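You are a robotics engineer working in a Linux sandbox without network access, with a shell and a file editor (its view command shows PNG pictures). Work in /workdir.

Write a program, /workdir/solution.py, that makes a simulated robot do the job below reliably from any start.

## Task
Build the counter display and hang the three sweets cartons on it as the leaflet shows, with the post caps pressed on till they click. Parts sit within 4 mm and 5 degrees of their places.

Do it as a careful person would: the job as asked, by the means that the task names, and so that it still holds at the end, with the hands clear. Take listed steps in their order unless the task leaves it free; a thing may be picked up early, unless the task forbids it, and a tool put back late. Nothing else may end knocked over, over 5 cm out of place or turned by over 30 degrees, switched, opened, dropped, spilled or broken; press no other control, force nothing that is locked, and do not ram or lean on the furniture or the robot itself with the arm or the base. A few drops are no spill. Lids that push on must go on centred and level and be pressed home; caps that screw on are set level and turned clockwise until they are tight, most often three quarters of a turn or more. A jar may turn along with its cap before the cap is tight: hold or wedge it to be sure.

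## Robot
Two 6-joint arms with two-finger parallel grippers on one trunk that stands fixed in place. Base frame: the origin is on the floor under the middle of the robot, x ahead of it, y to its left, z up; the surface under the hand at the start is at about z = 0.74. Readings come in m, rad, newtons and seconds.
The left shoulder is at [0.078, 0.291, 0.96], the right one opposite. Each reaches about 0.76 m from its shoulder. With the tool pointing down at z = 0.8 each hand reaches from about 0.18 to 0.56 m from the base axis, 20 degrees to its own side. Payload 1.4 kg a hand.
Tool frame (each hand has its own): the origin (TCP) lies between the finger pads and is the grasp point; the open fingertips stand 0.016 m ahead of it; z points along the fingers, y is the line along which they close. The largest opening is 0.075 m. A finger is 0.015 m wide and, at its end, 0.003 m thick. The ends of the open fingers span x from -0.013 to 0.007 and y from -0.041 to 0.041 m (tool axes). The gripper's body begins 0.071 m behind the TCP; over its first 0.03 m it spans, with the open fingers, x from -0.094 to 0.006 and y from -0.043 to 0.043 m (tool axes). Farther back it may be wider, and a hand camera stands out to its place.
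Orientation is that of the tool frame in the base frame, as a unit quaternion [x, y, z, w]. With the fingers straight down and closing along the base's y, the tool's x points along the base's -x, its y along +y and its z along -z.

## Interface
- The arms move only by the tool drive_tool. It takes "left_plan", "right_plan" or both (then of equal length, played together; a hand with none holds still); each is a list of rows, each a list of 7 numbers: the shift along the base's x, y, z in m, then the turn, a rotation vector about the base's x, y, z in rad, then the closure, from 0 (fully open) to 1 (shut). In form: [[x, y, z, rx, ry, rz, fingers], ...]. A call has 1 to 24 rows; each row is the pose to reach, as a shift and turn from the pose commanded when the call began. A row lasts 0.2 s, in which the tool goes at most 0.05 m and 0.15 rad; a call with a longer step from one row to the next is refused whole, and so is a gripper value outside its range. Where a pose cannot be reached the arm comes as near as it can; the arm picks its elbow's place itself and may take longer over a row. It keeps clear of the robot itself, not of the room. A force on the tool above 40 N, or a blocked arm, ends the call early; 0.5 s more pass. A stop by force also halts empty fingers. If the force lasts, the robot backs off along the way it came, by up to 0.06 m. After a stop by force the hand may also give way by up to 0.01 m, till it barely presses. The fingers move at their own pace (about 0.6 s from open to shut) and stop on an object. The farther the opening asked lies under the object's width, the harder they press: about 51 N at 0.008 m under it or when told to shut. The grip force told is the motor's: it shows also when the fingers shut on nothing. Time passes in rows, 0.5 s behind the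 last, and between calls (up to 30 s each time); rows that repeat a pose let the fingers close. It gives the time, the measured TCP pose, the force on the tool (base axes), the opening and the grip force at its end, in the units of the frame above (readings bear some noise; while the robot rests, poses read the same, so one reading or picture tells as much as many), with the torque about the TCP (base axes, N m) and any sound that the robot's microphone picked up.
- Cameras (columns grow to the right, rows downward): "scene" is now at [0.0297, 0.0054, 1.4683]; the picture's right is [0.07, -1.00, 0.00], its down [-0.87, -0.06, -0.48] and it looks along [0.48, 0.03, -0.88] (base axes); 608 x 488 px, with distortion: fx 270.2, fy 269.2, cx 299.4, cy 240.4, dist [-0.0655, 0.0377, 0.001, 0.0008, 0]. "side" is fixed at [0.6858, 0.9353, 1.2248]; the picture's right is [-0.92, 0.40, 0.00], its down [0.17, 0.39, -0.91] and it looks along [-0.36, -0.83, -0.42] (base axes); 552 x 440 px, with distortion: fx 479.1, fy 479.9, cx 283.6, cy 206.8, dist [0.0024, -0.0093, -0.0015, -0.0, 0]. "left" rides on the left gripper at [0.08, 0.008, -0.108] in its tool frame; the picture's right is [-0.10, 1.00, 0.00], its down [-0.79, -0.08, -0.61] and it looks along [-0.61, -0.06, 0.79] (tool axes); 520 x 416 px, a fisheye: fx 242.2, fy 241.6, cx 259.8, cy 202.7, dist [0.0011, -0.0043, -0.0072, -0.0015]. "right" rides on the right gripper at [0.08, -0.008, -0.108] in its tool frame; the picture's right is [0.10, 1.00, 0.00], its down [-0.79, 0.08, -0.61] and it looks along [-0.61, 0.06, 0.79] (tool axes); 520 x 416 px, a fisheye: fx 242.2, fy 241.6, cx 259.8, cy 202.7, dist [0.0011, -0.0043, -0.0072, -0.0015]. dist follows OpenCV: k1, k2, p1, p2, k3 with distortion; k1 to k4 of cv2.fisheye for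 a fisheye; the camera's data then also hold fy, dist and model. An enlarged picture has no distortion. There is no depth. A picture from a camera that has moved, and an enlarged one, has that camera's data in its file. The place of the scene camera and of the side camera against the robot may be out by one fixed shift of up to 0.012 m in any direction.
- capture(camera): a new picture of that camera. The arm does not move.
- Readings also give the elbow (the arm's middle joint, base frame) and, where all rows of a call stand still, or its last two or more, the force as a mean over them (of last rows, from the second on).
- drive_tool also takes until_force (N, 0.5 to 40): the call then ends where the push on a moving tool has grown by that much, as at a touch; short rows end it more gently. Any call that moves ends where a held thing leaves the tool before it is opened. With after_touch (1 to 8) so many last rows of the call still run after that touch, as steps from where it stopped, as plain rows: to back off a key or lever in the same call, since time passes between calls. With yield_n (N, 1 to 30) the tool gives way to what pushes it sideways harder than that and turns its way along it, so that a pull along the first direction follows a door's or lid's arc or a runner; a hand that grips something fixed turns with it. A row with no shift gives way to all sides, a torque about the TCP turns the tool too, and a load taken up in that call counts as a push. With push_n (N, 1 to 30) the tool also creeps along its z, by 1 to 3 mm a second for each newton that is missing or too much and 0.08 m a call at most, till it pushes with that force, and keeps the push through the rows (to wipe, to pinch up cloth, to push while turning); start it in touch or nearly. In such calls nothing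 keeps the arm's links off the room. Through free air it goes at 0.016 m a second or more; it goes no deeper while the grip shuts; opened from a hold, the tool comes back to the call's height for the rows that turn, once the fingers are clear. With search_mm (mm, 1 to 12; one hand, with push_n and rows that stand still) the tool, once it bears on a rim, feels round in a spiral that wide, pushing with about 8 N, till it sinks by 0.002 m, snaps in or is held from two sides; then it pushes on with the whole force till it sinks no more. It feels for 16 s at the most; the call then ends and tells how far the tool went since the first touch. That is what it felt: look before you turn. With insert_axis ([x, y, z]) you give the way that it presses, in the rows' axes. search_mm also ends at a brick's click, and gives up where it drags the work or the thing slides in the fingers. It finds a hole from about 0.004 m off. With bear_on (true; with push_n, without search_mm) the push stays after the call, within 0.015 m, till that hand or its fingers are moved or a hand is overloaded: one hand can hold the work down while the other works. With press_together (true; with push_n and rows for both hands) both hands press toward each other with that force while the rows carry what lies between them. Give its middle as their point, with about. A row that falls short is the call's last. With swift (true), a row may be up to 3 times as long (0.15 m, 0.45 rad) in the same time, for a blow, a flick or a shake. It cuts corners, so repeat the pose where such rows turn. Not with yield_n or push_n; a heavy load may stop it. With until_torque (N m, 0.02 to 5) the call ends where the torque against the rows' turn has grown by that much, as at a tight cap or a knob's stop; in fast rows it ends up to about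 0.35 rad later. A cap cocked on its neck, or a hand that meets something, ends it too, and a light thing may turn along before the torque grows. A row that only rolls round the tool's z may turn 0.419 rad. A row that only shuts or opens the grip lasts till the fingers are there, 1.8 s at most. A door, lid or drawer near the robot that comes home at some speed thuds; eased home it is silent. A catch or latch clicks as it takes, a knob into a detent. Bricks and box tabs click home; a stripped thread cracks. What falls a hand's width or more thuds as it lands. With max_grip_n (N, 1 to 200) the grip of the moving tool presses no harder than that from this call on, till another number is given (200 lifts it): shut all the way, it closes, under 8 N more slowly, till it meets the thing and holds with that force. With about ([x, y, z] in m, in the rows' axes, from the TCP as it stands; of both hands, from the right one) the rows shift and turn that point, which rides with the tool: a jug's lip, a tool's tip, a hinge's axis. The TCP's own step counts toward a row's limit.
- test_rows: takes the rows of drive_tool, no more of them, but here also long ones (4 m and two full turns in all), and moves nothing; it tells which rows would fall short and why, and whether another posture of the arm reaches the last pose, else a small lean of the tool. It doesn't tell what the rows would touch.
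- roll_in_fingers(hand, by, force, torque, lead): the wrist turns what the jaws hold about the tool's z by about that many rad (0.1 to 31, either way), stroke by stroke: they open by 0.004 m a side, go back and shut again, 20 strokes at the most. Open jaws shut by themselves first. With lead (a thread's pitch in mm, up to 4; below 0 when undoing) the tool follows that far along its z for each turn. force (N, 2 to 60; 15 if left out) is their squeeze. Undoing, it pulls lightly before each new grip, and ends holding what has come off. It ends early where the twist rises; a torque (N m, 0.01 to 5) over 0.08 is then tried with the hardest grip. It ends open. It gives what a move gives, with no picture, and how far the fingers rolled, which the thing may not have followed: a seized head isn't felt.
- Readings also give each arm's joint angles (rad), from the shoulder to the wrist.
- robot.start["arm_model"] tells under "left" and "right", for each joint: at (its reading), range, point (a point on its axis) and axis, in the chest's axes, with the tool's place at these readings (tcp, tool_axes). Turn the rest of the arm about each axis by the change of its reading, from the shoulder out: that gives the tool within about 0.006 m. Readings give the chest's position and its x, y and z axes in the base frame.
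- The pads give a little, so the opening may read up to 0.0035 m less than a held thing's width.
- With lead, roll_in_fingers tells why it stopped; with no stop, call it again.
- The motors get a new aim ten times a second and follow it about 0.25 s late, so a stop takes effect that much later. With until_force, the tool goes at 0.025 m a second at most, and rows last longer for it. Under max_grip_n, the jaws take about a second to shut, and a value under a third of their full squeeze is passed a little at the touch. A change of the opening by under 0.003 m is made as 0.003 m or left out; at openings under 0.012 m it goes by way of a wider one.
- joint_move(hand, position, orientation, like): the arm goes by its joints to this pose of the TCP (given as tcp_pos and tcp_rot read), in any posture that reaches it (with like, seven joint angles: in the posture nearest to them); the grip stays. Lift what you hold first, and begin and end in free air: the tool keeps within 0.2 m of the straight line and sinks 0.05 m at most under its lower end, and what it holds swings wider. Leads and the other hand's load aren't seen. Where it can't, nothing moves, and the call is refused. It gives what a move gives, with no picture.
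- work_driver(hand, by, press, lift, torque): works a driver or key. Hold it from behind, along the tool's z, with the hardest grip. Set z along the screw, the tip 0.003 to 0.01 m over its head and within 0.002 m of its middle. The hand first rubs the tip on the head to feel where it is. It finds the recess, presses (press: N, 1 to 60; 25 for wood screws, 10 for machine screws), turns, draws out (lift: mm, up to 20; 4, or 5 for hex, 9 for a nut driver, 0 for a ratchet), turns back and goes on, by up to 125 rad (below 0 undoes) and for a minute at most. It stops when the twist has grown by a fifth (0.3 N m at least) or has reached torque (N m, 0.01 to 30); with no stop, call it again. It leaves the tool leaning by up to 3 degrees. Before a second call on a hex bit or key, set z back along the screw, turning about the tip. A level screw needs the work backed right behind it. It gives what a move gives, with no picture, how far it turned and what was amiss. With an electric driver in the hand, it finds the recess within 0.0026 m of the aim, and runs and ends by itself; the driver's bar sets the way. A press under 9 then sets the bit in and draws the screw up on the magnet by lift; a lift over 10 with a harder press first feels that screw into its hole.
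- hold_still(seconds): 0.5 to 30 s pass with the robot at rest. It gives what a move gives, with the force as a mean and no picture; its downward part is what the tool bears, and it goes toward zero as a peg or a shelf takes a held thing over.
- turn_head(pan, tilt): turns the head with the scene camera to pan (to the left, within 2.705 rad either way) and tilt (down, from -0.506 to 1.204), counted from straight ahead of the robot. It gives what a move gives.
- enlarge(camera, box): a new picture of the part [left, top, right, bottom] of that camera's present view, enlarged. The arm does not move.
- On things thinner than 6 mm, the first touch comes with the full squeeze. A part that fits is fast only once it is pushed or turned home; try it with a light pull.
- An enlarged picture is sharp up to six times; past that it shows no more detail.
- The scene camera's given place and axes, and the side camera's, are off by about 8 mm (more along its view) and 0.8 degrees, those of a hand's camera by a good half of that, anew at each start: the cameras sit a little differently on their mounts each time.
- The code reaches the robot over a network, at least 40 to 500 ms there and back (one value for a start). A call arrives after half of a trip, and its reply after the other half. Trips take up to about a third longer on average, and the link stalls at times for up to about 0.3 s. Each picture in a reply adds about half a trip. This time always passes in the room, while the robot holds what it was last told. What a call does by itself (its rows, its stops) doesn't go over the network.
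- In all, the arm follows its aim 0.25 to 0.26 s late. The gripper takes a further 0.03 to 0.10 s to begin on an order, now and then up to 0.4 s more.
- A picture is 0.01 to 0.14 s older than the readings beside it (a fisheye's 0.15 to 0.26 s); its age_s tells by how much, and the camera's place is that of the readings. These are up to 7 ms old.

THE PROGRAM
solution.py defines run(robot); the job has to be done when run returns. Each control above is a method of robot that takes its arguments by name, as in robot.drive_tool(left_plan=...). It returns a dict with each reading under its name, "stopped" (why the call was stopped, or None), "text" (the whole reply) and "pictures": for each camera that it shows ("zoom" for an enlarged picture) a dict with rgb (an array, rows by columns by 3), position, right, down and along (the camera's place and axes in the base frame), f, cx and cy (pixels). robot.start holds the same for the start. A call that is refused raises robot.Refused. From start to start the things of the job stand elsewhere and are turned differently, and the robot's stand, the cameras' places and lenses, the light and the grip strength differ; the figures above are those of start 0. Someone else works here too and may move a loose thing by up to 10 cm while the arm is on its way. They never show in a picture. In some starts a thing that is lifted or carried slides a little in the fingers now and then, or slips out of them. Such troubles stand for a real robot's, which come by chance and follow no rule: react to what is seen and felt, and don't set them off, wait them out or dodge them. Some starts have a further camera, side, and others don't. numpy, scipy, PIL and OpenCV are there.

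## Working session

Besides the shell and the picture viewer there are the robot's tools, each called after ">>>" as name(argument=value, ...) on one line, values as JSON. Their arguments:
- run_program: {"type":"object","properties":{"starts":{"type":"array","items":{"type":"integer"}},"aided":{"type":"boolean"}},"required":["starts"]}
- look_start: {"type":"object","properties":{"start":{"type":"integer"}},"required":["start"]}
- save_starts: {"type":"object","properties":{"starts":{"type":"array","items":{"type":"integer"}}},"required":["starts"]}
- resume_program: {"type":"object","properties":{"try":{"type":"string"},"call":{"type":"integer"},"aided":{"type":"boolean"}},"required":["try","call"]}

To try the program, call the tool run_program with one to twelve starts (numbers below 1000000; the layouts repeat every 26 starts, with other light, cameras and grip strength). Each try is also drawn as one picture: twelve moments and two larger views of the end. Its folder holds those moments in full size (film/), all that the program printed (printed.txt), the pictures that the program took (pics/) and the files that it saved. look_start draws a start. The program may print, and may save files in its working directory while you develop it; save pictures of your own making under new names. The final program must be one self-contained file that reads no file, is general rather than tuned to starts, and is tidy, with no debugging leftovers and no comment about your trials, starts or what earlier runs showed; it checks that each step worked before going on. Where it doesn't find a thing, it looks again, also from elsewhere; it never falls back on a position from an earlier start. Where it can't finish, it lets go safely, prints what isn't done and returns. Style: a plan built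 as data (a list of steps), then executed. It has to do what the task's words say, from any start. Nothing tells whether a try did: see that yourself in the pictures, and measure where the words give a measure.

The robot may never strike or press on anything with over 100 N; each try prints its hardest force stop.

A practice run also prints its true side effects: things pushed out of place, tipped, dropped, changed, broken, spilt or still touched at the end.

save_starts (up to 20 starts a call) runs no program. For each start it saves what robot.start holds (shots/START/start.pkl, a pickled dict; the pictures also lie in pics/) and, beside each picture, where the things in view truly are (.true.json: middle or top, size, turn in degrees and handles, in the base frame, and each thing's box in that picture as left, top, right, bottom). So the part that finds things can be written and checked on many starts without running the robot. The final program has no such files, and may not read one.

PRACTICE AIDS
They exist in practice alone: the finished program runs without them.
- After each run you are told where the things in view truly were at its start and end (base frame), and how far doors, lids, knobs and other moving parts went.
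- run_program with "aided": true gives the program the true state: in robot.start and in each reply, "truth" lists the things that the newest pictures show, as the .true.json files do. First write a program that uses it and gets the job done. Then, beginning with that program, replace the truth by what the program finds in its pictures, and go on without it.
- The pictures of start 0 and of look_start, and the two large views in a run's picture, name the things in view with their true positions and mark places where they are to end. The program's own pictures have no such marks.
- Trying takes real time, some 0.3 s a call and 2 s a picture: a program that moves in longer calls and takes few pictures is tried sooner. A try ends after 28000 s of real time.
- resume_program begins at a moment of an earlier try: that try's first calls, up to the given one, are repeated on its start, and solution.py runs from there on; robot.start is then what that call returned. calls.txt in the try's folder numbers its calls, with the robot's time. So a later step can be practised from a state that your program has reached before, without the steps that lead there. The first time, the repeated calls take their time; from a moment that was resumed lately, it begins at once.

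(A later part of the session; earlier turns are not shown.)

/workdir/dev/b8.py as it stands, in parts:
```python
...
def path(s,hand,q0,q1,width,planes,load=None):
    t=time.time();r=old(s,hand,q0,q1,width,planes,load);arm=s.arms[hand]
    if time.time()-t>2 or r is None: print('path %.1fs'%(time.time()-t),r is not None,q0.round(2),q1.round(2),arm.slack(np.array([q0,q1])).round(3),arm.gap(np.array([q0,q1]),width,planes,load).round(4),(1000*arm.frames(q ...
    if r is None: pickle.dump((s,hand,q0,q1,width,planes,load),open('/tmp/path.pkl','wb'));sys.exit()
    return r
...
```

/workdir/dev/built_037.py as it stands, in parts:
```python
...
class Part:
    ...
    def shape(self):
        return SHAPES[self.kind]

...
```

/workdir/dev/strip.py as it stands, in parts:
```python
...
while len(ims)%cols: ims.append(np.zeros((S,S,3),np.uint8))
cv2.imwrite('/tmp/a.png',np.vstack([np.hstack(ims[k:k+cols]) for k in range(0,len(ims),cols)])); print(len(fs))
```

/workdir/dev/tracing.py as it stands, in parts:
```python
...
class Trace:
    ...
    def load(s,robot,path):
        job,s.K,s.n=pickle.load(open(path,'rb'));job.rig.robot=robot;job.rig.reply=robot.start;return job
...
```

>>> run_program(starts=[1013,1014,1015,1016,1017,1018,1019,1020,1021,1022,1023,1024], aided=false)

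```text
start 1013: the program ran to its end; ended at 888 s after 592 calls; force stops 0; side effects: none; picture: runs/037_start1013/film.png
truly, at the start (base frame, m): grooved post middle [0.61, -0.25, 0.874], turned -90.0 degrees; grooved post middle [0.61, -0.34, 0.874], turned -90.0 degrees; plain pegboard middle [0.485, 0.295, 0.784], turned -90.0 degrees; notched pegboard middle [0.575, 0.295, 0.791], turned -90.0 degrees; header sign middle [0.395, 0.295, 0.774], turned -90.0 degrees; display hook middle [0.488, -0.24, 0.781], turned -90.0 degrees; red sweets carton middle [0.36, -0.319, 0.797], turned 168.0 degrees; display hook middle [0.488, -0.31, 0.781], turned -90.0 degrees; yellow sweets carton middle [0.349, -0.489, 0.794], turned -106.0 degrees; display hook middle [0.488, -0.38, 0.781], turned -90.0 degrees; pink sweets carton middle [0.386, -0.529, 0.757], turned 146.0 degrees; post cap middle [0.359, 0.252, 0.757], turned -156.0 degrees; post cap middle [0.368, -0.102, 0.757], turned -116.0 degrees; stand board middle [0.485, -0.02, 0.769], turned -90.0 degrees; stand foot middle [0.515, -0.02, 0.771], turned -90.0 degrees
truly, at the end (base frame, m): grooved post middle [0.539, 0.1, 0.884], turned -90.0 degrees; grooved post middle [0.539, -0.14, 0.884], turned -90.0 degrees; plain pegboard middle [0.54, -0.02, 0.829], turned -90.0 degrees; notched pegboard middle [0.538, -0.019, 0.906], turned -90.0 degrees; header sign middle [0.537, -0.019, 0.974], turned -90.0 degrees; display hook middle [0.51, 0.051, 0.922], turned -90.0 degrees; red sweets carton middle [0.503, 0.05, 0.872], turned 90.0 degrees; display hook middle [0.51, -0.02, 0.922], turned -90.0 degrees; yellow sweets carton middle [0.503, -0.02, 0.872], turned -90.0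 degrees; display hook middle [0.51, -0.089, 0.922], turned -90.0 degrees; pink sweets carton middle [0.507, -0.089, 0.872], turned -90.0 degrees; post cap middle [0.537, 0.1, 1.009], turned -90.0 degrees; post cap middle [0.537, -0.14, 1.009], turned -90.0 degrees
Setback: the cap slipped out of the left hand.
Setback: the cap slipped out of the left hand.

start 1014: the program ran to its end; ended at 1270 s after 801 calls; force stops 0; side effects: none; picture: runs/037_start1014/film.png
truly, at the start (base frame, m): grooved post middle [0.51, -0.15, 0.874], turned -90.0 degrees; grooved post middle [0.51, -0.24, 0.874], turned -90.0 degrees; plain pegboard middle [0.385, 0.395, 0.784], turned -90.0 degrees; notched pegboard middle [0.475, 0.395, 0.791], turned -90.0 degrees; header sign middle [0.295, 0.395, 0.774], turned -90.0 degrees; display hook middle [0.388, -0.14, 0.781], turned -90.0 degrees; red sweets carton middle [0.247, -0.093, 0.797], turned 167.0 degrees; display hook middle [0.388, -0.21, 0.781], turned -90.0 degrees; yellow sweets carton middle [0.225, -0.247, 0.797], turned -21.0 degrees; display hook middle [0.388, -0.28, 0.781], turned -90.0 degrees; pink sweets carton middle [0.265, -0.363, 0.797], turned 104.0 degrees; post cap middle [0.212, 0.353, 0.757], turned 118.0 degrees; post cap middle [0.521, 0.086, 0.757], turned 89.0 degrees; stand board middle [0.385, 0.08, 0.769], turned -90.0 degrees; stand foot middle [0.415, 0.08, 0.771], turned -90.0 degrees
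truly, at the end (base frame, m): grooved post middle [0.439, 0.2, 0.884], turned -90.0 degrees; grooved post middle [0.439, -0.04, 0.884], turned -90.0 degrees; plain pegboard middle [0.44, 0.081, 0.829], turned 90.0 degrees; notched pegboard middle [0.439, 0.08, 0.906], turned -90.0 degrees; header sign middle [0.438, 0.081, 0.974], turned 90.0 degrees; display hook middle [0.411, 0.15, 0.922], turned -90.0 degrees; red sweets carton middle [0.406, 0.15, 0.872], turned -90.0 degrees; display hook middle [0.411, 0.08, 0.922], turned -90.0 degrees; yellow sweets carton middle [0.406, 0.079, 0.872], turned 91.0 degrees; display hook middle [0.411, 0.01, 0.922], turned -90.0 degrees; pink sweets carton middle [0.403, 0.011, 0.872], turned -90.0 degrees; post cap middle [0.439, 0.2, 1.009], turned -90.0 degrees; post cap middle [0.439, -0.04, 1.009], turned 90.0 degrees
Setback: the hook slipped out of the right hand.
Setback: the hook slipped out of the left hand.
Setback: the yellow carton slipped out of the left hand.
Setback: the pink carton slipped out of the right hand.

start 1015: the program ran to its end; ended at 787 s after 488 calls; force stops 0; side effects: none; picture: runs/037_start1015/film.png
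truly, at the start (base frame, m): grooved post middle [0.56, -0.15, 0.874], turned -90.0 degrees; grooved post middle [0.56, -0.24, 0.874], turned -90.0 degrees; plain pegboard middle [0.435, 0.395, 0.784], turned -90.0 degrees; notched pegboard middle [0.525, 0.395, 0.791], turned -90.0 degrees; header sign middle [0.345, 0.395, 0.774], turned -90.0 degrees; display hook middle [0.438, -0.14, 0.781], turned -90.0 degrees; red sweets carton middle [0.295, 0.19, 0.797], turned 35.0 degrees; display hook middle [0.438, -0.21, 0.781], turned -90.0 degrees; yellow sweets carton middle [0.351, -0.086, 0.797], turned 59.0 degrees; display hook middle [0.438, -0.28, 0.781], turned -90.0 degrees; pink sweets carton middle [0.42, -0.447, 0.757], turned 17.0 degrees; post cap middle [0.299, 0.426, 0.757], turned -103.0 degrees; post cap middle [0.288, -0.047, 0.757], turned -103.0 degrees; stand board middle [0.435, 0.08, 0.769], turned -90.0 degrees; stand foot middle [0.465, 0.08, 0.771], turned -90.0 degrees
truly, at the end (base frame, m): grooved post middle [0.489, 0.2, 0.884], turned -90.0 degrees; grooved post middle [0.489, -0.04, 0.884], turned -90.0 degrees; plain pegboard middle [0.49, 0.08, 0.829], turned 90.0 degrees; notched pegboard middle [0.488, 0.081, 0.906], turned -90.0 degrees; header sign middle [0.487, 0.081, 0.974], turned 90.0 degrees; display hook middle [0.46, 0.151, 0.922], turned -90.0 degrees; red sweets carton middle [0.451, 0.151, 0.872], turned -90.0 degrees; display hook middle [0.46, 0.08, 0.922], turned -90.0 degrees; yellow sweets carton middle [0.452, 0.08, 0.872], turned 91.0 degrees; display hook middle [0.46, 0.01, 0.922], turned -90.0 degrees; pink sweets carton middle [0.454, 0.01, 0.872], turned 92.0 degrees; post cap middle [0.487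, 0.2, 1.009], turned -91.0 degrees; post cap middle [0.487, -0.04, 1.009], turned 90.0 degrees

start 1016: the program ran to its end; ended at 1114 s after 607 calls; force stops 0; side effects: none; picture: runs/037_start1016/film.png
truly, at the start (base frame, m): grooved post middle [0.61, -0.15, 0.874], turned -90.0 degrees; grooved post middle [0.61, -0.24, 0.874], turned -90.0 degrees; plain pegboard middle [0.485, 0.395, 0.784], turned -90.0 degrees; notched pegboard middle [0.575, 0.395, 0.791], turned -90.0 degrees; header sign middle [0.395, 0.395, 0.774], turned -90.0 degrees; display hook middle [0.488, -0.14, 0.781], turned -90.0 degrees; red sweets carton middle [0.41, 0.144, 0.797], turned -95.0 degrees; display hook middle [0.488, -0.21, 0.781], turned -90.0 degrees; yellow sweets carton middle [0.741, -0.229, 0.757], turned 74.0 degrees; display hook middle [0.488, -0.28, 0.781], turned -90.0 degrees; pink sweets carton middle [0.357, -0.115, 0.797], turned -62.0 degrees; post cap middle [0.407, -0.018, 0.757], turned -99.0 degrees; post cap middle [0.366, -0.178, 0.757], turned -135.0 degrees
truly, at the end (base frame, m): grooved post middle [0.539, 0.2, 0.884], turned -90.0 degrees; grooved post middle [0.539, -0.04, 0.884], turned -90.0 degrees; plain pegboard middle [0.54, 0.08, 0.829], turned -90.0 degrees; notched pegboard middle [0.539, 0.081, 0.906], turned -90.0 degrees; header sign middle [0.538, 0.081, 0.974], turned -90.0 degrees; display hook middle [0.511, 0.151, 0.922], turned -90.0 degrees; red sweets carton middle [0.5, 0.151, 0.872], turned -88.0 degrees; display hook middle [0.511, 0.081, 0.922], turned -90.0 degrees; yellow sweets carton middle [0.503, 0.081, 0.872], turned 92.0 degrees; display hook middle [0.511, 0.011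, 0.922], turned -90.0 degrees; pink sweets carton middle [0.502, 0.011, 0.872], turned -90.0 degrees; post cap middle [0.538, 0.2, 1.009], turned -90.0 degrees; post cap middle [0.539, -0.04, 1.009], turned -90.0 degrees
Setback: no free way for the right arm.
Setback: the notched pegboard slipped out of the left hand.

start 1017: the program ran to its end; ended at 1033 s after 587 calls; force stops 0; side effects: none; picture: runs/037_start1017/film.png
truly, at the start (base frame, m): grooved post middle [0.61, -0.15, 0.874], turned -90.0 degrees; grooved post middle [0.61, -0.24, 0.874], turned -90.0 degrees; plain pegboard middle [0.485, 0.395, 0.784], turned -90.0 degrees; notched pegboard middle [0.575, 0.395, 0.791], turned -90.0 degrees; header sign middle [0.395, 0.395, 0.774], turned -90.0 degrees; display hook middle [0.488, -0.14, 0.781], turned -90.0 degrees; red sweets carton middle [0.32, -0.336, 0.797], turned 100.0 degrees; display hook middle [0.488, -0.21, 0.781], turned -90.0 degrees; yellow sweets carton middle [0.409, -0.287, 0.797], turned -116.0 degrees; display hook middle [0.488, -0.28, 0.781], turned -90.0 degrees; pink sweets carton middle [0.362, -0.038, 0.797], turned 61.0 degrees; post cap middle [0.348, 0.436, 0.757], turned 10.0 degrees; post cap middle [0.664, -0.127, 0.757], turned -67.0 degrees
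truly, at the end (base frame, m): grooved post middle [0.539, 0.2, 0.884], turned -90.0 degrees; grooved post middle [0.539, -0.04, 0.884], turned -90.0 degrees; plain pegboard middle [0.54, 0.08, 0.829], turned 90.0 degrees; notched pegboard middle [0.539, 0.081, 0.906], turned -90.0 degrees; header sign middle [0.538, 0.081, 0.974], turned 90.0 degrees; display hook middle [0.511, 0.151, 0.922], turned -90.0 degrees; red sweets carton middle [0.501, 0.152, 0.872], turned -90.0 degrees; display hook middle [0.511, 0.081, 0.922], turned -90.0 degrees; yellow sweets carton middle [0.502, 0.081, 0.872], turned -90.0 degrees; display hook middle [0.511, 0.011, 0.922], turned -90.0 degrees; pink sweets carton middle [0.503, 0.01, 0.872], turned 90.0 degrees; post cap middle [0.538, 0.2, 1.009], turned -90.0 degrees; post cap middle [0.538, -0.04, 1.009], turned 89.0 degrees
Setback: the right hand did not get hold of the cap.

start 1018: the program ran to its end; ended at 819 s after 498 calls; force stops 0; side effects: none; picture: runs/037_start1018/film.png
truly, at the start (base frame, m): grooved post middle [0.51, -0.3, 0.874], turned -90.0 degrees; grooved post middle [0.51, -0.39, 0.874], turned -90.0 degrees; plain pegboard middle [0.385, 0.245, 0.784], turned -90.0 degrees; notched pegboard middle [0.475, 0.245, 0.791], turned -90.0 degrees; header sign middle [0.295, 0.245, 0.774], turned -90.0 degrees; display hook middle [0.388, -0.29, 0.781], turned -90.0 degrees; red sweets carton middle [0.448, -0.501, 0.797], turned -118.0 degrees; display hook middle [0.388, -0.36, 0.781], turned -90.0 degrees; yellow sweets carton middle [0.537, -0.199, 0.797], turned 106.0 degrees; display hook middle [0.388, -0.43, 0.781], turned -90.0 degrees; pink sweets carton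 middle [0.315, -0.51, 0.797], turned -65.0 degrees; post cap middle [0.245, -0.064, 0.757], turned -176.0 degrees; post cap middle [0.256, -0.179, 0.757], turned 92.0 degrees; stand board middle [0.385, -0.07, 0.769], turned -90.0 degrees; stand foot middle [0.415, -0.07, 0.771], turned -90.0 degrees; orange lead middle [0.49, 0.574, 0.743]
truly, at the end (base frame, m): grooved post middle [0.439, 0.05, 0.884], turned -90.0 degrees; grooved post middle [0.44, -0.19, 0.884], turned -90.0 degrees; plain pegboard middle [0.44, -0.07, 0.829], turned -90.0 degrees; notched pegboard middle [0.439, -0.069, 0.906], turned -90.0 degrees; header sign middle [0.439, -0.07, 0.974], turned -90.0 degrees; display hook middle [0.412, 0.001, 0.922], turned -90.0 degrees; red sweets carton middle [0.404, 0.001, 0.872], turned -90.0 degrees; display hook middle [0.412, -0.069, 0.922], turned -90.0 degrees; yellow sweets carton middle [0.402, -0.07, 0.872], turned 89.0 degrees; display hook middle [0.412, -0.139, 0.922], turned -90.0 degrees; pink sweets carton middle [0.403, -0.139, 0.872], turned -90.0 degrees; post cap middle [0.439, 0.05, 1.009], turned -90.0 degrees; post cap middle [0.439, -0.19, 1.009], turned -90.0 degrees; orange lead middle [0.49, 0.574, 0.743]

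start 1019: the program ran to its end; ended at 790 s after 504 calls; force stops 0; side effects: none; picture: runs/037_start1019/film.png
truly, at the start (base frame, m): grooved post middle [0.51, -0.15, 0.874], turned -90.0 degrees; grooved post middle [0.51, -0.24, 0.874], turned -90.0 degrees; plain pegboard middle [0.385, 0.395, 0.784], turned -90.0 degrees; notched pegboard middle [0.475, 0.395, 0.791], turned -90.0 degrees; header sign middle [0.295, 0.395, 0.774], turned -90.0 degrees; display hook middle [0.388, -0.14, 0.781], turned -90.0 degrees; red sweets carton middle [0.284, -0.366, 0.797], turned 104.0 degrees; display hook middle [0.388, -0.21, 0.781], turned -90.0 degrees; yellow sweets carton middle [0.224, -0.274, 0.797], turned -35.0 degrees; display hook middle [0.388, -0.28, 0.781], turned -90.0 degrees; pink sweets carton middle [0.502, -0.313, 0.797], turned -97.0 degrees; post cap middle [0.289, 0.23, 0.757], turned 117.0 degrees; post cap middle [0.218, 0.153, 0.757], turned -114.0 degrees; stand board middle [0.385, 0.08, 0.769], turned -90.0 degrees; stand foot middle [0.415, 0.08, 0.771], turned -90.0 degrees
truly, at the end (base frame, m): grooved post middle [0.439, 0.2, 0.884], turned -90.0 degrees; grooved post middle [0.438, -0.04, 0.884], turned -90.0 degrees; plain pegboard middle [0.44, 0.08, 0.829], turned -90.0 degrees; notched pegboard middle [0.438, 0.08, 0.906], turned -90.0 degrees; header sign middle [0.437, 0.08, 0.974], turned 90.0 degrees; display hook middle [0.41, 0.151, 0.922], turned -90.0 degrees; red sweets carton middle [0.4, 0.151, 0.872], turned 91.0 degrees; display hook middle [0.41, 0.08, 0.922], turned -90.0 degrees; yellow sweets carton middle [0.402, 0.08, 0.872], turned 90.0 degrees; display hook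 middle [0.41, 0.011, 0.922], turned -90.0 degrees; pink sweets carton middle [0.404, 0.011, 0.872], turned -90.0 degrees; post cap middle [0.437, 0.2, 1.009], turned -90.0 degrees; post cap middle [0.437, -0.04, 1.009], turned 89.0 degrees

start 1020: the program ran to its end; ended at 1166 s after 777 calls; force stops 0; side effects: none; picture: runs/037_start1020/film.png
truly, at the start (base frame, m): grooved post middle [0.51, -0.15, 0.874], turned -90.0 degrees; grooved post middle [0.51, -0.24, 0.874], turned -90.0 degrees; plain pegboard middle [0.385, 0.395, 0.784], turned -90.0 degrees; notched pegboard middle [0.475, 0.395, 0.791], turned -90.0 degrees; header sign middle [0.295, 0.395, 0.774], turned -90.0 degrees; display hook middle [0.388, -0.14, 0.781], turned -90.0 degrees; red sweets carton middle [0.274, 0.002, 0.797], turned -138.0 degrees; display hook middle [0.388, -0.21, 0.781], turned -90.0 degrees; yellow sweets carton middle [0.291, -0.078, 0.797], turned -61.0 degrees; display hook middle [0.388, -0.28, 0.781], turned -90.0 degrees; pink sweets carton middle [0.267, -0.353, 0.797], turned 2.0 degrees; post cap middle [0.213, -0.083, 0.757], turned -140.0 degrees; post cap middle [0.581, -0.02, 0.752], turned -79.0 degrees; stand board middle [0.385, 0.08, 0.769], turned -90.0 degrees; stand foot middle [0.415, 0.08, 0.771], turned -90.0 degrees
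truly, at the end (base frame, m): grooved post middle [0.439, 0.2, 0.884], turned -90.0 degrees; grooved post middle [0.439, -0.04, 0.884], turned -90.0 degrees; plain pegboard middle [0.44, 0.08, 0.829], turned 90.0 degrees; notched pegboard middle [0.439, 0.081, 0.906], turned -90.0 degrees; header sign middle [0.438, 0.081, 0.974], turned 90.0 degrees; display hook middle [0.411, 0.15, 0.922], turned -90.0 degrees; red sweets carton middle [0.403, 0.15, 0.872], turned 90.0 degrees; display hook middle [0.411, 0.081, 0.922], turned -90.0 degrees; yellow sweets carton middle [0.401, 0.081, 0.872], turned 91.0 degrees; display hook middle [0.411, 0.01, 0.922], turned -90.0 degrees; pink sweets carton middle [0.404, 0.01, 0.872], turned 90.0 degrees; post cap middle [0.439, 0.2, 1.009], turned -90.0 degrees; post cap middle [0.439, -0.04, 1.009], turned -90.0 degrees
Setback: the cap slipped out of the right hand.
Setback: the hook slipped out of the right hand.
Setback: the red carton slipped out of the right hand.
Setback: the red carton slipped out of the right hand.
Setback: the red carton slipped out of the right hand.
Setback: the red carton slipped out of the right hand.

start 1021: the program ran to its end; ended at 1076 s after 603 calls; force stops 0; side effects: none; picture: runs/037_start1021/film.png
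truly, at the start (base frame, m): grooved post middle [0.51, -0.15, 0.874], turned -90.0 degrees; grooved post middle [0.51, -0.24, 0.874], turned -90.0 degrees; plain pegboard middle [0.385, 0.395, 0.784], turned -90.0 degrees; notched pegboard middle [0.475, 0.395, 0.791], turned -90.0 degrees; header sign middle [0.295, 0.395, 0.774], turned -90.0 degrees; display hook middle [0.388, -0.14, 0.781], turned -90.0 degrees; red sweets carton middle [0.246, -0.052, 0.797], turned 55.0 degrees; display hook middle [0.388, -0.21, 0.781], turned -90.0 degrees; yellow sweets carton middle [0.357, -0.326, 0.797], turned 6.0 degrees; display hook middle [0.388, -0.28, 0.781], turned -90.0 degrees; pink sweets carton middle [0.525, -0.316, 0.797], turned -159.0 degrees; post cap middle [0.187, 0.374, 0.752], turned 87.0 degrees; post cap middle [0.479, -0.196, 0.757], turned -37.0 degrees; stand board middle [0.385, 0.08, 0.769], turned -90.0 degrees; stand foot middle [0.415, 0.08, 0.771], turned -90.0 degrees
truly, at the end (base frame, m): grooved post middle [0.438, 0.2, 0.884], turned -90.0 degrees; grooved post middle [0.438, -0.04, 0.884], turned -90.0 degrees; plain pegboard middle [0.439, 0.079, 0.829], turned 90.0 degrees; notched pegboard middle [0.438, 0.08, 0.906], turned -90.0 degrees; header sign middle [0.436, 0.079, 0.974], turned 90.0 degrees; display hook middle [0.409, 0.15, 0.922], turned -90.0 degrees; red sweets carton middle [0.401, 0.15, 0.871], turned -88.0 degrees; display hook middle [0.41, 0.08, 0.922], turned -90.0 degrees; yellow sweets carton middle [0.402, 0.08, 0.872], turned 89.0 degrees; display hook middle [0.41, 0.01, 0.922], turned -90.0 degrees; pink sweets carton middle [0.401, 0.01, 0.872], turned -90.0 degrees; post cap middle [0.436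, 0.2, 1.009], turned -90.0 degrees; post cap middle [0.436, -0.04, 1.009], turned -90.0 degrees

start 1022: the program ran to its end; ended at 814 s after 527 calls; force stops 0; side effects: none; picture: runs/037_start1022/film.png
truly, at the start (base frame, m): grooved post middle [0.61, -0.1, 0.874], turned -90.0 degrees; grooved post middle [0.61, -0.19, 0.874], turned -90.0 degrees; plain pegboard middle [0.485, 0.445, 0.784], turned -90.0 degrees; notched pegboard middle [0.575, 0.445, 0.791], turned -90.0 degrees; header sign middle [0.395, 0.445, 0.774], turned -90.0 degrees; display hook middle [0.488, -0.09, 0.781], turned -90.0 degrees; red sweets carton middle [0.403, -0.08, 0.797], turned -18.0 degrees; display hook middle [0.488, -0.16, 0.781], turned -90.0 degrees; yellow sweets carton middle [0.393, 0.054, 0.797], turned -150.0 degrees; display hook middle [0.488, -0.23, 0.781], turned -90.0 degrees; pink sweets carton middle [0.571, -0.28, 0.797], turned 152.0 degrees; post cap middle [0.371, -0.025, 0.757], turned -91.0 degrees; post cap middle [0.301, 0.246, 0.755], turned 53.0 degrees; stand board middle [0.485, 0.13, 0.769], turned -90.0 degrees; stand foot middle [0.515, 0.13, 0.771], turned -90.0 degrees
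truly, at the end (base frame, m): grooved post middle [0.539, 0.25, 0.884], turned -90.0 degrees; grooved post middle [0.539, 0.01, 0.884], turned -90.0 degrees; plain pegboard middle [0.54, 0.129, 0.829], turned -90.0 degrees; notched pegboard middle [0.539, 0.13, 0.906], turned -90.0 degrees; header sign middle [0.538, 0.129, 0.974], turned 90.0 degrees; display hook middle [0.511, 0.2, 0.922], turned -90.0 degrees; red sweets carton middle [0.501, 0.2, 0.872], turned 90.0 degrees; display hook middle [0.511, 0.129, 0.922], turned -90.0 degrees; yellow sweets carton middle [0.501, 0.129, 0.872], turned -91.0 degrees; display hook middle [0.511, 0.06, 0.922], turned -90.0 degrees; pink sweets carton middle [0.505, 0.06, 0.872], turned 90.0 degrees; post cap middle [0.538, 0.01, 1.009], turned -90.0 degrees; post cap middle [0.538, 0.25, 1.009], turned 90.0 degrees

start 1023: the program ran to its end; ended at 864 s after 541 calls; force stops 0; side effects: none; picture: runs/037_start1023/film.png
truly, at the start (base frame, m): grooved post middle [0.61, -0.25, 0.874], turned -90.0 degrees; grooved post middle [0.61, -0.34, 0.874], turned -90.0 degrees; plain pegboard middle [0.485, 0.295, 0.784], turned -90.0 degrees; notched pegboard middle [0.575, 0.295, 0.791], turned -90.0 degrees; header sign middle [0.395, 0.295, 0.774], turned -90.0 degrees; display hook middle [0.488, -0.24, 0.781], turned -90.0 degrees; red sweets carton middle [0.5, -0.461, 0.797], turned -157.0 degrees; display hook middle [0.488, -0.31, 0.781], turned -90.0 degrees; yellow sweets carton middle [0.394, -0.281, 0.797], turned -23.0 degrees; display hook middle [0.488, -0.38, 0.781], turned -90.0 degrees; pink sweets carton middle [0.361, -0.469, 0.797], turned -75.0 degrees; post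 cap middle [0.624, 0.025, 0.757], turned -149.0 degrees; post cap middle [0.411, -0.143, 0.757], turned 12.0 degrees; stand board middle [0.485, -0.02, 0.769], turned -90.0 degrees; stand foot middle [0.515, -0.02, 0.771], turned -90.0 degrees
truly, at the end (base frame, m): grooved post middle [0.54, 0.1, 0.884], turned -90.0 degrees; grooved post middle [0.54, -0.14, 0.884], turned -90.0 degrees; plain pegboard middle [0.54, -0.02, 0.829], turned 90.0 degrees; notched pegboard middle [0.54, -0.02, 0.906], turned -90.0 degrees; header sign middle [0.539, -0.019, 0.974], turned -90.0 degrees; display hook middle [0.512, 0.05, 0.922], turned -90.0 degrees; red sweets carton middle [0.502, 0.05, 0.872], turned -90.0 degrees; display hook middle [0.512, -0.02, 0.922], turned -90.0 degrees; yellow sweets carton middle [0.503, -0.02, 0.872], turned -90.0 degrees; display hook middle [0.512, -0.089, 0.922], turned -90.0 degrees; pink sweets carton middle [0.501, -0.089, 0.872], turned -90.0 degrees; post cap middle [0.539, 0.1, 1.009], turned -90.0 degrees; post cap middle [0.539, -0.14, 1.009], turned -90.0 degrees

start 1024: the program ran to its end; ended at 1080 s after 670 calls; force stops 0; side effects: none; picture: runs/037_start1024/film.png
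truly, at the start (base frame, m): grooved post middle [0.56, -0.2, 0.874], turned -90.0 degrees; grooved post middle [0.56, -0.29, 0.874], turned -90.0 degrees; plain pegboard middle [0.435, 0.345, 0.784], turned -90.0 degrees; notched pegboard middle [0.525, 0.345, 0.791], turned -90.0 degrees; header sign middle [0.345, 0.345, 0.774], turned -90.0 degrees; display hook middle [0.438, -0.19, 0.781], turned -90.0 degrees; red sweets carton middle [0.287, -0.082, 0.797], turned -38.0 degrees; display hook middle [0.438, -0.26, 0.781], turned -90.0 degrees; yellow sweets carton middle [0.587, -0.122, 0.797], turned 20.0 degrees; display hook middle [0.438, -0.33, 0.781], turned -90.0 degrees; pink sweets carton middle [0.589, -0.368, 0.797], turned -62.0 degrees; post cap middle [0.285, 0.301, 0.757], turned 132.0 degrees; post cap middle [0.271, -0.008, 0.757], turned -90.0 degrees; stand board middle [0.435, 0.03, 0.769], turned -90.0 degrees; stand foot middle [0.465, 0.03, 0.771], turned -90.0 degrees
truly, at the end (base frame, m): grooved post middle [0.489, 0.15, 0.884], turned -90.0 degrees; grooved post middle [0.489, -0.09, 0.884], turned -90.0 degrees; plain pegboard middle [0.49, 0.03, 0.829], turned 90.0 degrees; notched pegboard middle [0.489, 0.031, 0.906], turned -90.0 degrees; header sign middle [0.488, 0.03, 0.974], turned 90.0 degrees; display hook middle [0.461, 0.101, 0.922], turned -90.0 degrees; red sweets carton middle [0.454, 0.101, 0.872], turned 90.0 degrees; display hook middle [0.461, 0.03, 0.922], turned -90.0 degrees; yellow sweets carton middle [0.453, 0.03, 0.872], turned 90.0 degrees; display hook middle [0.461, -0.039, 0.922], turned -90.0 degrees; pink sweets carton middle [0.451, -0.039, 0.872], turned -91.0 degrees; post cap middle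 [0.488, 0.15, 1.009], turned -90.0 degrees; post cap middle [0.488, -0.09, 1.009], turned 90.0 degrees
Setback: the left arm did not get through: it fell short.
Setback: the sign slipped out of the left hand.
Setback: the yellow carton slipped out of the right hand.
```

```bash
cd /workdir && python3 - <<'E'
import cv2,glob,numpy as np,os
ims=[]
for n in range(1013,1025):
    f=sorted(glob.glob(f'runs/037_start{n}/pics/*_zoom.png'),key=lambda f:int(os.path.basename(f).split('_')[0]))[-1]
    i=cv2.imread(f); 
    s=420/max(i.shape[:2]); i=cv2.resize(i,None,fx=s,fy=s,interpolation=cv2.INTER_AREA)
    i=np.clip(255*(i/255.)**0.7,0,255).astype(np.uint8)
    c=np.zeros((340,420,3),np.uint8); c[:min(340,i.shape[0]),:i.shape[1]]=i[:340]
    cv2.putText(c,f'{n} {f.split("/")[-1]}',(3,14),0,0.5,(0,255,255),1); ims.append(c)
M=np.vstack([np.hstack(ims[k:k+4]) for k in (0,4,8)])
cv2.imwrite('/tmp/ends.png',M)
E
for n in 1013 1014 1016 1020 1024; do echo $n; grep -n hold_still runs/037_start$n/calls.txt | cut -d: -f2 | tr '\n' ';'; echo; done; ls runs/037_start1020/pics | sort -n | tail -1
```

```text
1013
341 499.3 s hold_still;362 530.0 s hold_still;
1014
317 489.2 s hold_still;391 687.2 s hold_still;698 1123.7 s hold_still;746 1192.8 s hold_still;
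1016
162 307.7 s hold_still;
1020
53 122.7 s hold_still;55 124.7 s hold_still;297 453.8 s hold_still;538 805.0 s hold_still;585 872.4 s hold_still;634 945.9 s hold_still;656 976.9 s hold_still;
1024
303 506.6 s hold_still;310 515.6 s hold_still;550 900.1 s hold_still;
823_zoom.png
```

View /tmp/ends.png

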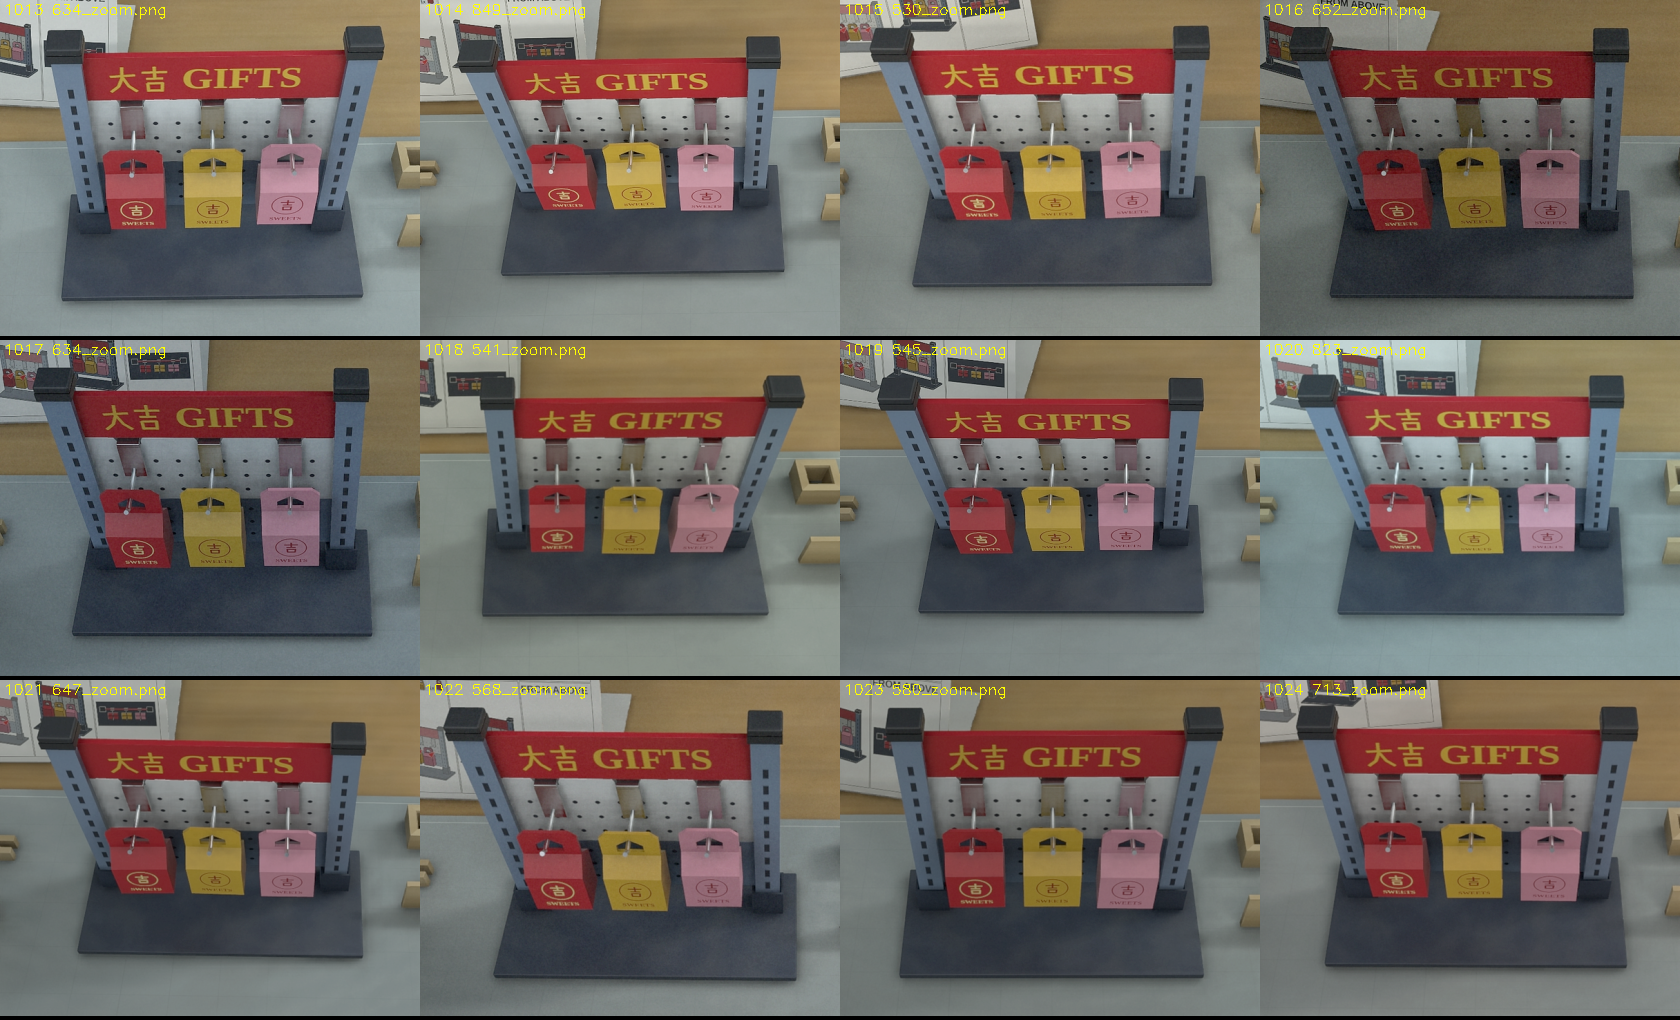

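```bash
cd /workdir && awk '$1>=524 && $1<=700' runs/037_start1020/calls.txt | awk '{printf "%s:%d:%s ", $1, $2, substr($4,1,1)} END{print ""}' | fold -w 230; python3 - <<'E'
import glob,os,cv2,numpy as np
run='runs/037_start1020'
# hand-camera zooms just before each slip
fs=sorted(glob.glob(run+'/pics/*.png'),key=lambda f:int(os.path.basename(f).split('_')[0]))
num=lambda f:int(os.path.basename(f).split('_')[0])
pick=[]
for i,f in enumerate(fs):
    if 565<=num(f)<=740 and f.endswith('_right.png') and fs[i+1].endswith('zoom.png'): pick+=[fs[i+1]]
ims=[]
for f in pick:
    i=cv2.imread(f); S=230; s=S/max(i.shape[:2]); i=cv2.resize(i,None,fx=s,fy=s,interpolation=cv2.INTER_AREA)
    i=np.clip(255*(i/255.)**0.65,0,255).astype(np.uint8)
    c=np.zeros((S,S,3),np.uint8); c[:i.shape[0],:i.shape[1]]=i
    cv2.putText(c,os.path.basename(f)[:-9],(3,14),0,0.5,(0,255,255),1); ims.append(c)
while len(ims)%7: ims.append(0*ims[0])
cv2.imwrite('/tmp/a.png',np.vstack([np.hstack(ims[k:k+7]) for k in range(0,len(ims),7)]));print(len(pick))
E
```

```text
524:780:e 525:780:e 526:781:c 527:787:d 528:787:c 529:787:e 530:787:e 531:793:d 532:795:d 533:796:d 534:797:c 535:797:e 536:797:e 537:803:d 538:805:h 539:807:d 540:808:d 541:812:d 542:812:c 543:812:e 544:812:e 545:812:e 546:813:e 
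547:813:e 548:813:e 549:813:e 550:813:e 551:815:c 552:819:d 553:819:c 554:819:e 555:819:e 556:827:d 557:827:c 558:828:e 559:828:e 560:834:d 561:836:d 562:837:d 563:838:c 564:838:e 565:838:e 566:841:d 567:844:d 568:845:d 569:847:d 
570:847:c 571:847:e 572:847:e 573:855:d 574:855:c 575:855:e 576:855:e 577:861:d 578:862:d 579:863:d 580:865:d 581:865:c 582:865:e 583:865:e 584:870:d 585:872:h 586:875:d 587:876:d 588:880:d 589:880:c 590:880:e 591:880:e 592:880:e 
593:881:e 594:881:e 595:881:e 596:881:e 597:881:e 598:883:c 599:890:d 600:892:d 601:892:c 602:892:e 603:898:d 604:899:d 605:900:d 606:902:d 607:903:d 608:903:c 609:903:e 610:904:c 611:904:e 612:908:c 613:909:e 614:915:d 615:917:d 
616:920:d 617:921:d 618:922:d 619:924:d 620:924:c 621:924:e 622:930:d 623:930:c 624:930:e 625:931:e 626:936:d 627:937:d 628:939:d 629:941:d 630:941:c 631:941:e 632:941:e 633:944:d 634:945:h 635:948:d 636:949:d 637:953:d 638:953:c 
639:953:e 640:953:e 641:953:e 642:954:e 643:954:e 644:954:e 645:954:e 646:954:e 647:956:c 648:964:d 649:964:c 650:964:e 651:964:e 652:970:d 653:971:d 654:973:d 655:975:d 656:976:h 657:979:d 658:980:d 659:984:d 660:984:c 661:984:e 
662:984:e 663:984:e 664:984:e 665:985:e 666:985:e 667:985:e 668:985:e 669:987:c 670:996:d 671:996:c 672:996:e 673:996:e 674:1001:d 675:1002:d 676:1004:d 677:1004:c 678:1004:e 679:1013:d 680:1013:c 681:1013:e 682:1013:e 683:1017:d 
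684:1017:c 685:1017:e 686:1017:e 687:1020:d 688:1022:d 689:1023:d 690:1025:d 691:1030:d 692:1031:d 693:1031:c 694:1031:e 695:1031:e 696:1035:d 697:1035:c 698:1035:e 699:1038:d 700:1039:d 
20
```

View /tmp/a.png

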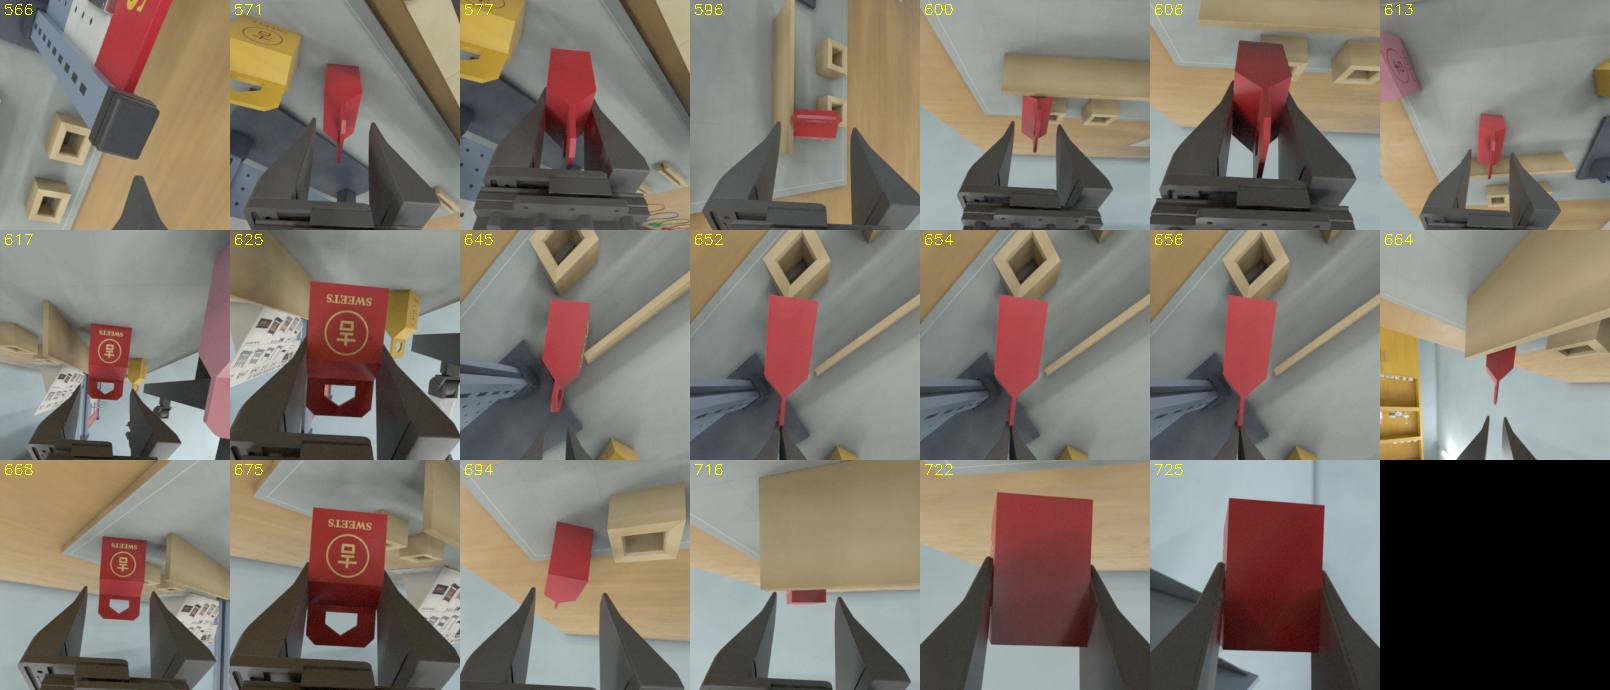

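```bash
cd /workdir && grep -n "s.K" dev/tracing.py | head -4 | cut -c1-260; cat > dev/t43.py <<'E'
import glob,pickle,sys,numpy as np
sys.path[:0]=['/workdir/src','/workdir/dev']
import g_job
out=[]
for r in sorted(glob.glob('/workdir/runs/0[23]*_start*')):
    fs=sorted(glob.glob(r+'/looks/*.pkl'))
    if len(fs)<60: continue
    seen={}
    for f in fs[-16:]:
        d=pickle.load(open(f,'rb'))
        for t in d['truth'] or ():
            c=np.array(t['centre'])
            if t['name']=='post cap' and c[2]>1: seen['cap',round(c[1]*8)]=c[0]
            if t['name'] in('header sign','plain pegboard','stand foot'): seen[t['name']]=c[0]
    caps=[v for k,v in seen.items() if k[0]=='cap']
    if caps and 'header sign' in seen and 'plain pegboard' in seen:
        nominal=round((seen['plain pegboard']-.04)/.05)*.05+.04
        out.append((round(1e3*(min(caps)-nominal),1),round(1e3*(seen['header sign']-nominal),1),round(1e3*(seen['plain pegboard']-nominal),1),round(1e3*(seen['stand foot']+.025-nominal),1) if 'stand foot' in seen else None,r[-3:]))
print(len(out),'cap sign plain foot');print(*sorted(out,key=lambda o:o[0])[:14],sep='\n');print(np.unique([o[0] for o in out],return_counts=True))
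E
OMP_NUM_THREADS=1 timeout 500 python3 dev/t43.py 2>&1 | head -30
```

```text
5:    def __init__(s): s.n=0;s.k=0;s.t0=time.time();s.truth=[];s.K=None;s.f=None;s.t=0
16:            if s.K is None:
18:                if c: s.K=pose([c[0][0]+.03,c[0][1]-.315,.749])
28:        if s.K is None or part.pose is None: return ''
81 cap sign plain foot
(np.float64(-5.0), np.float64(-4.0), np.float64(-1.0), np.float64(0.0), '289')
(np.float64(-5.0), np.float64(-4.0), np.float64(-1.0), np.float64(0.0), '293')
(np.float64(-5.0), np.float64(-4.0), np.float64(-1.0), np.float64(0.0), '319')
(np.float64(-4.0), np.float64(-4.0), np.float64(-1.0), np.float64(0.0), '295')
(np.float64(-4.0), np.float64(-4.0), np.float64(-1.0), np.float64(0.0), '300')
(np.float64(-3.0), np.float64(-3.0), np.float64(-1.0), np.float64(0.0), '162')
(np.float64(-3.0), np.float64(-2.0), np.float64(0.0), np.float64(0.0), '163')
(np.float64(-3.0), np.float64(-3.0), np.float64(0.0), np.float64(0.0), '211')
(np.float64(-3.0), np.float64(-3.0), np.float64(0.0), np.float64(0.0), '214')
(np.float64(-3.0), np.float64(-3.0), np.float64(0.0), np.float64(0.0), '288')
(np.float64(-3.0), np.float64(-3.0), np.float64(0.0), np.float64(0.0), '296')
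(np.float64(-3.0), np.float64(-3.0), np.float64(-1.0), np.float64(0.0), '303')
(np.float64(-3.0), np.float64(-3.0), np.float64(0.0), np.float64(0.0), '313')
(np.float64(-3.0), np.float64(-3.0), np.float64(0.0), np.float64(0.0), '316')
(array([-5., -4., -3., -2., -1.,  0.]), array([ 3,  2, 13, 33, 24,  6]))
```

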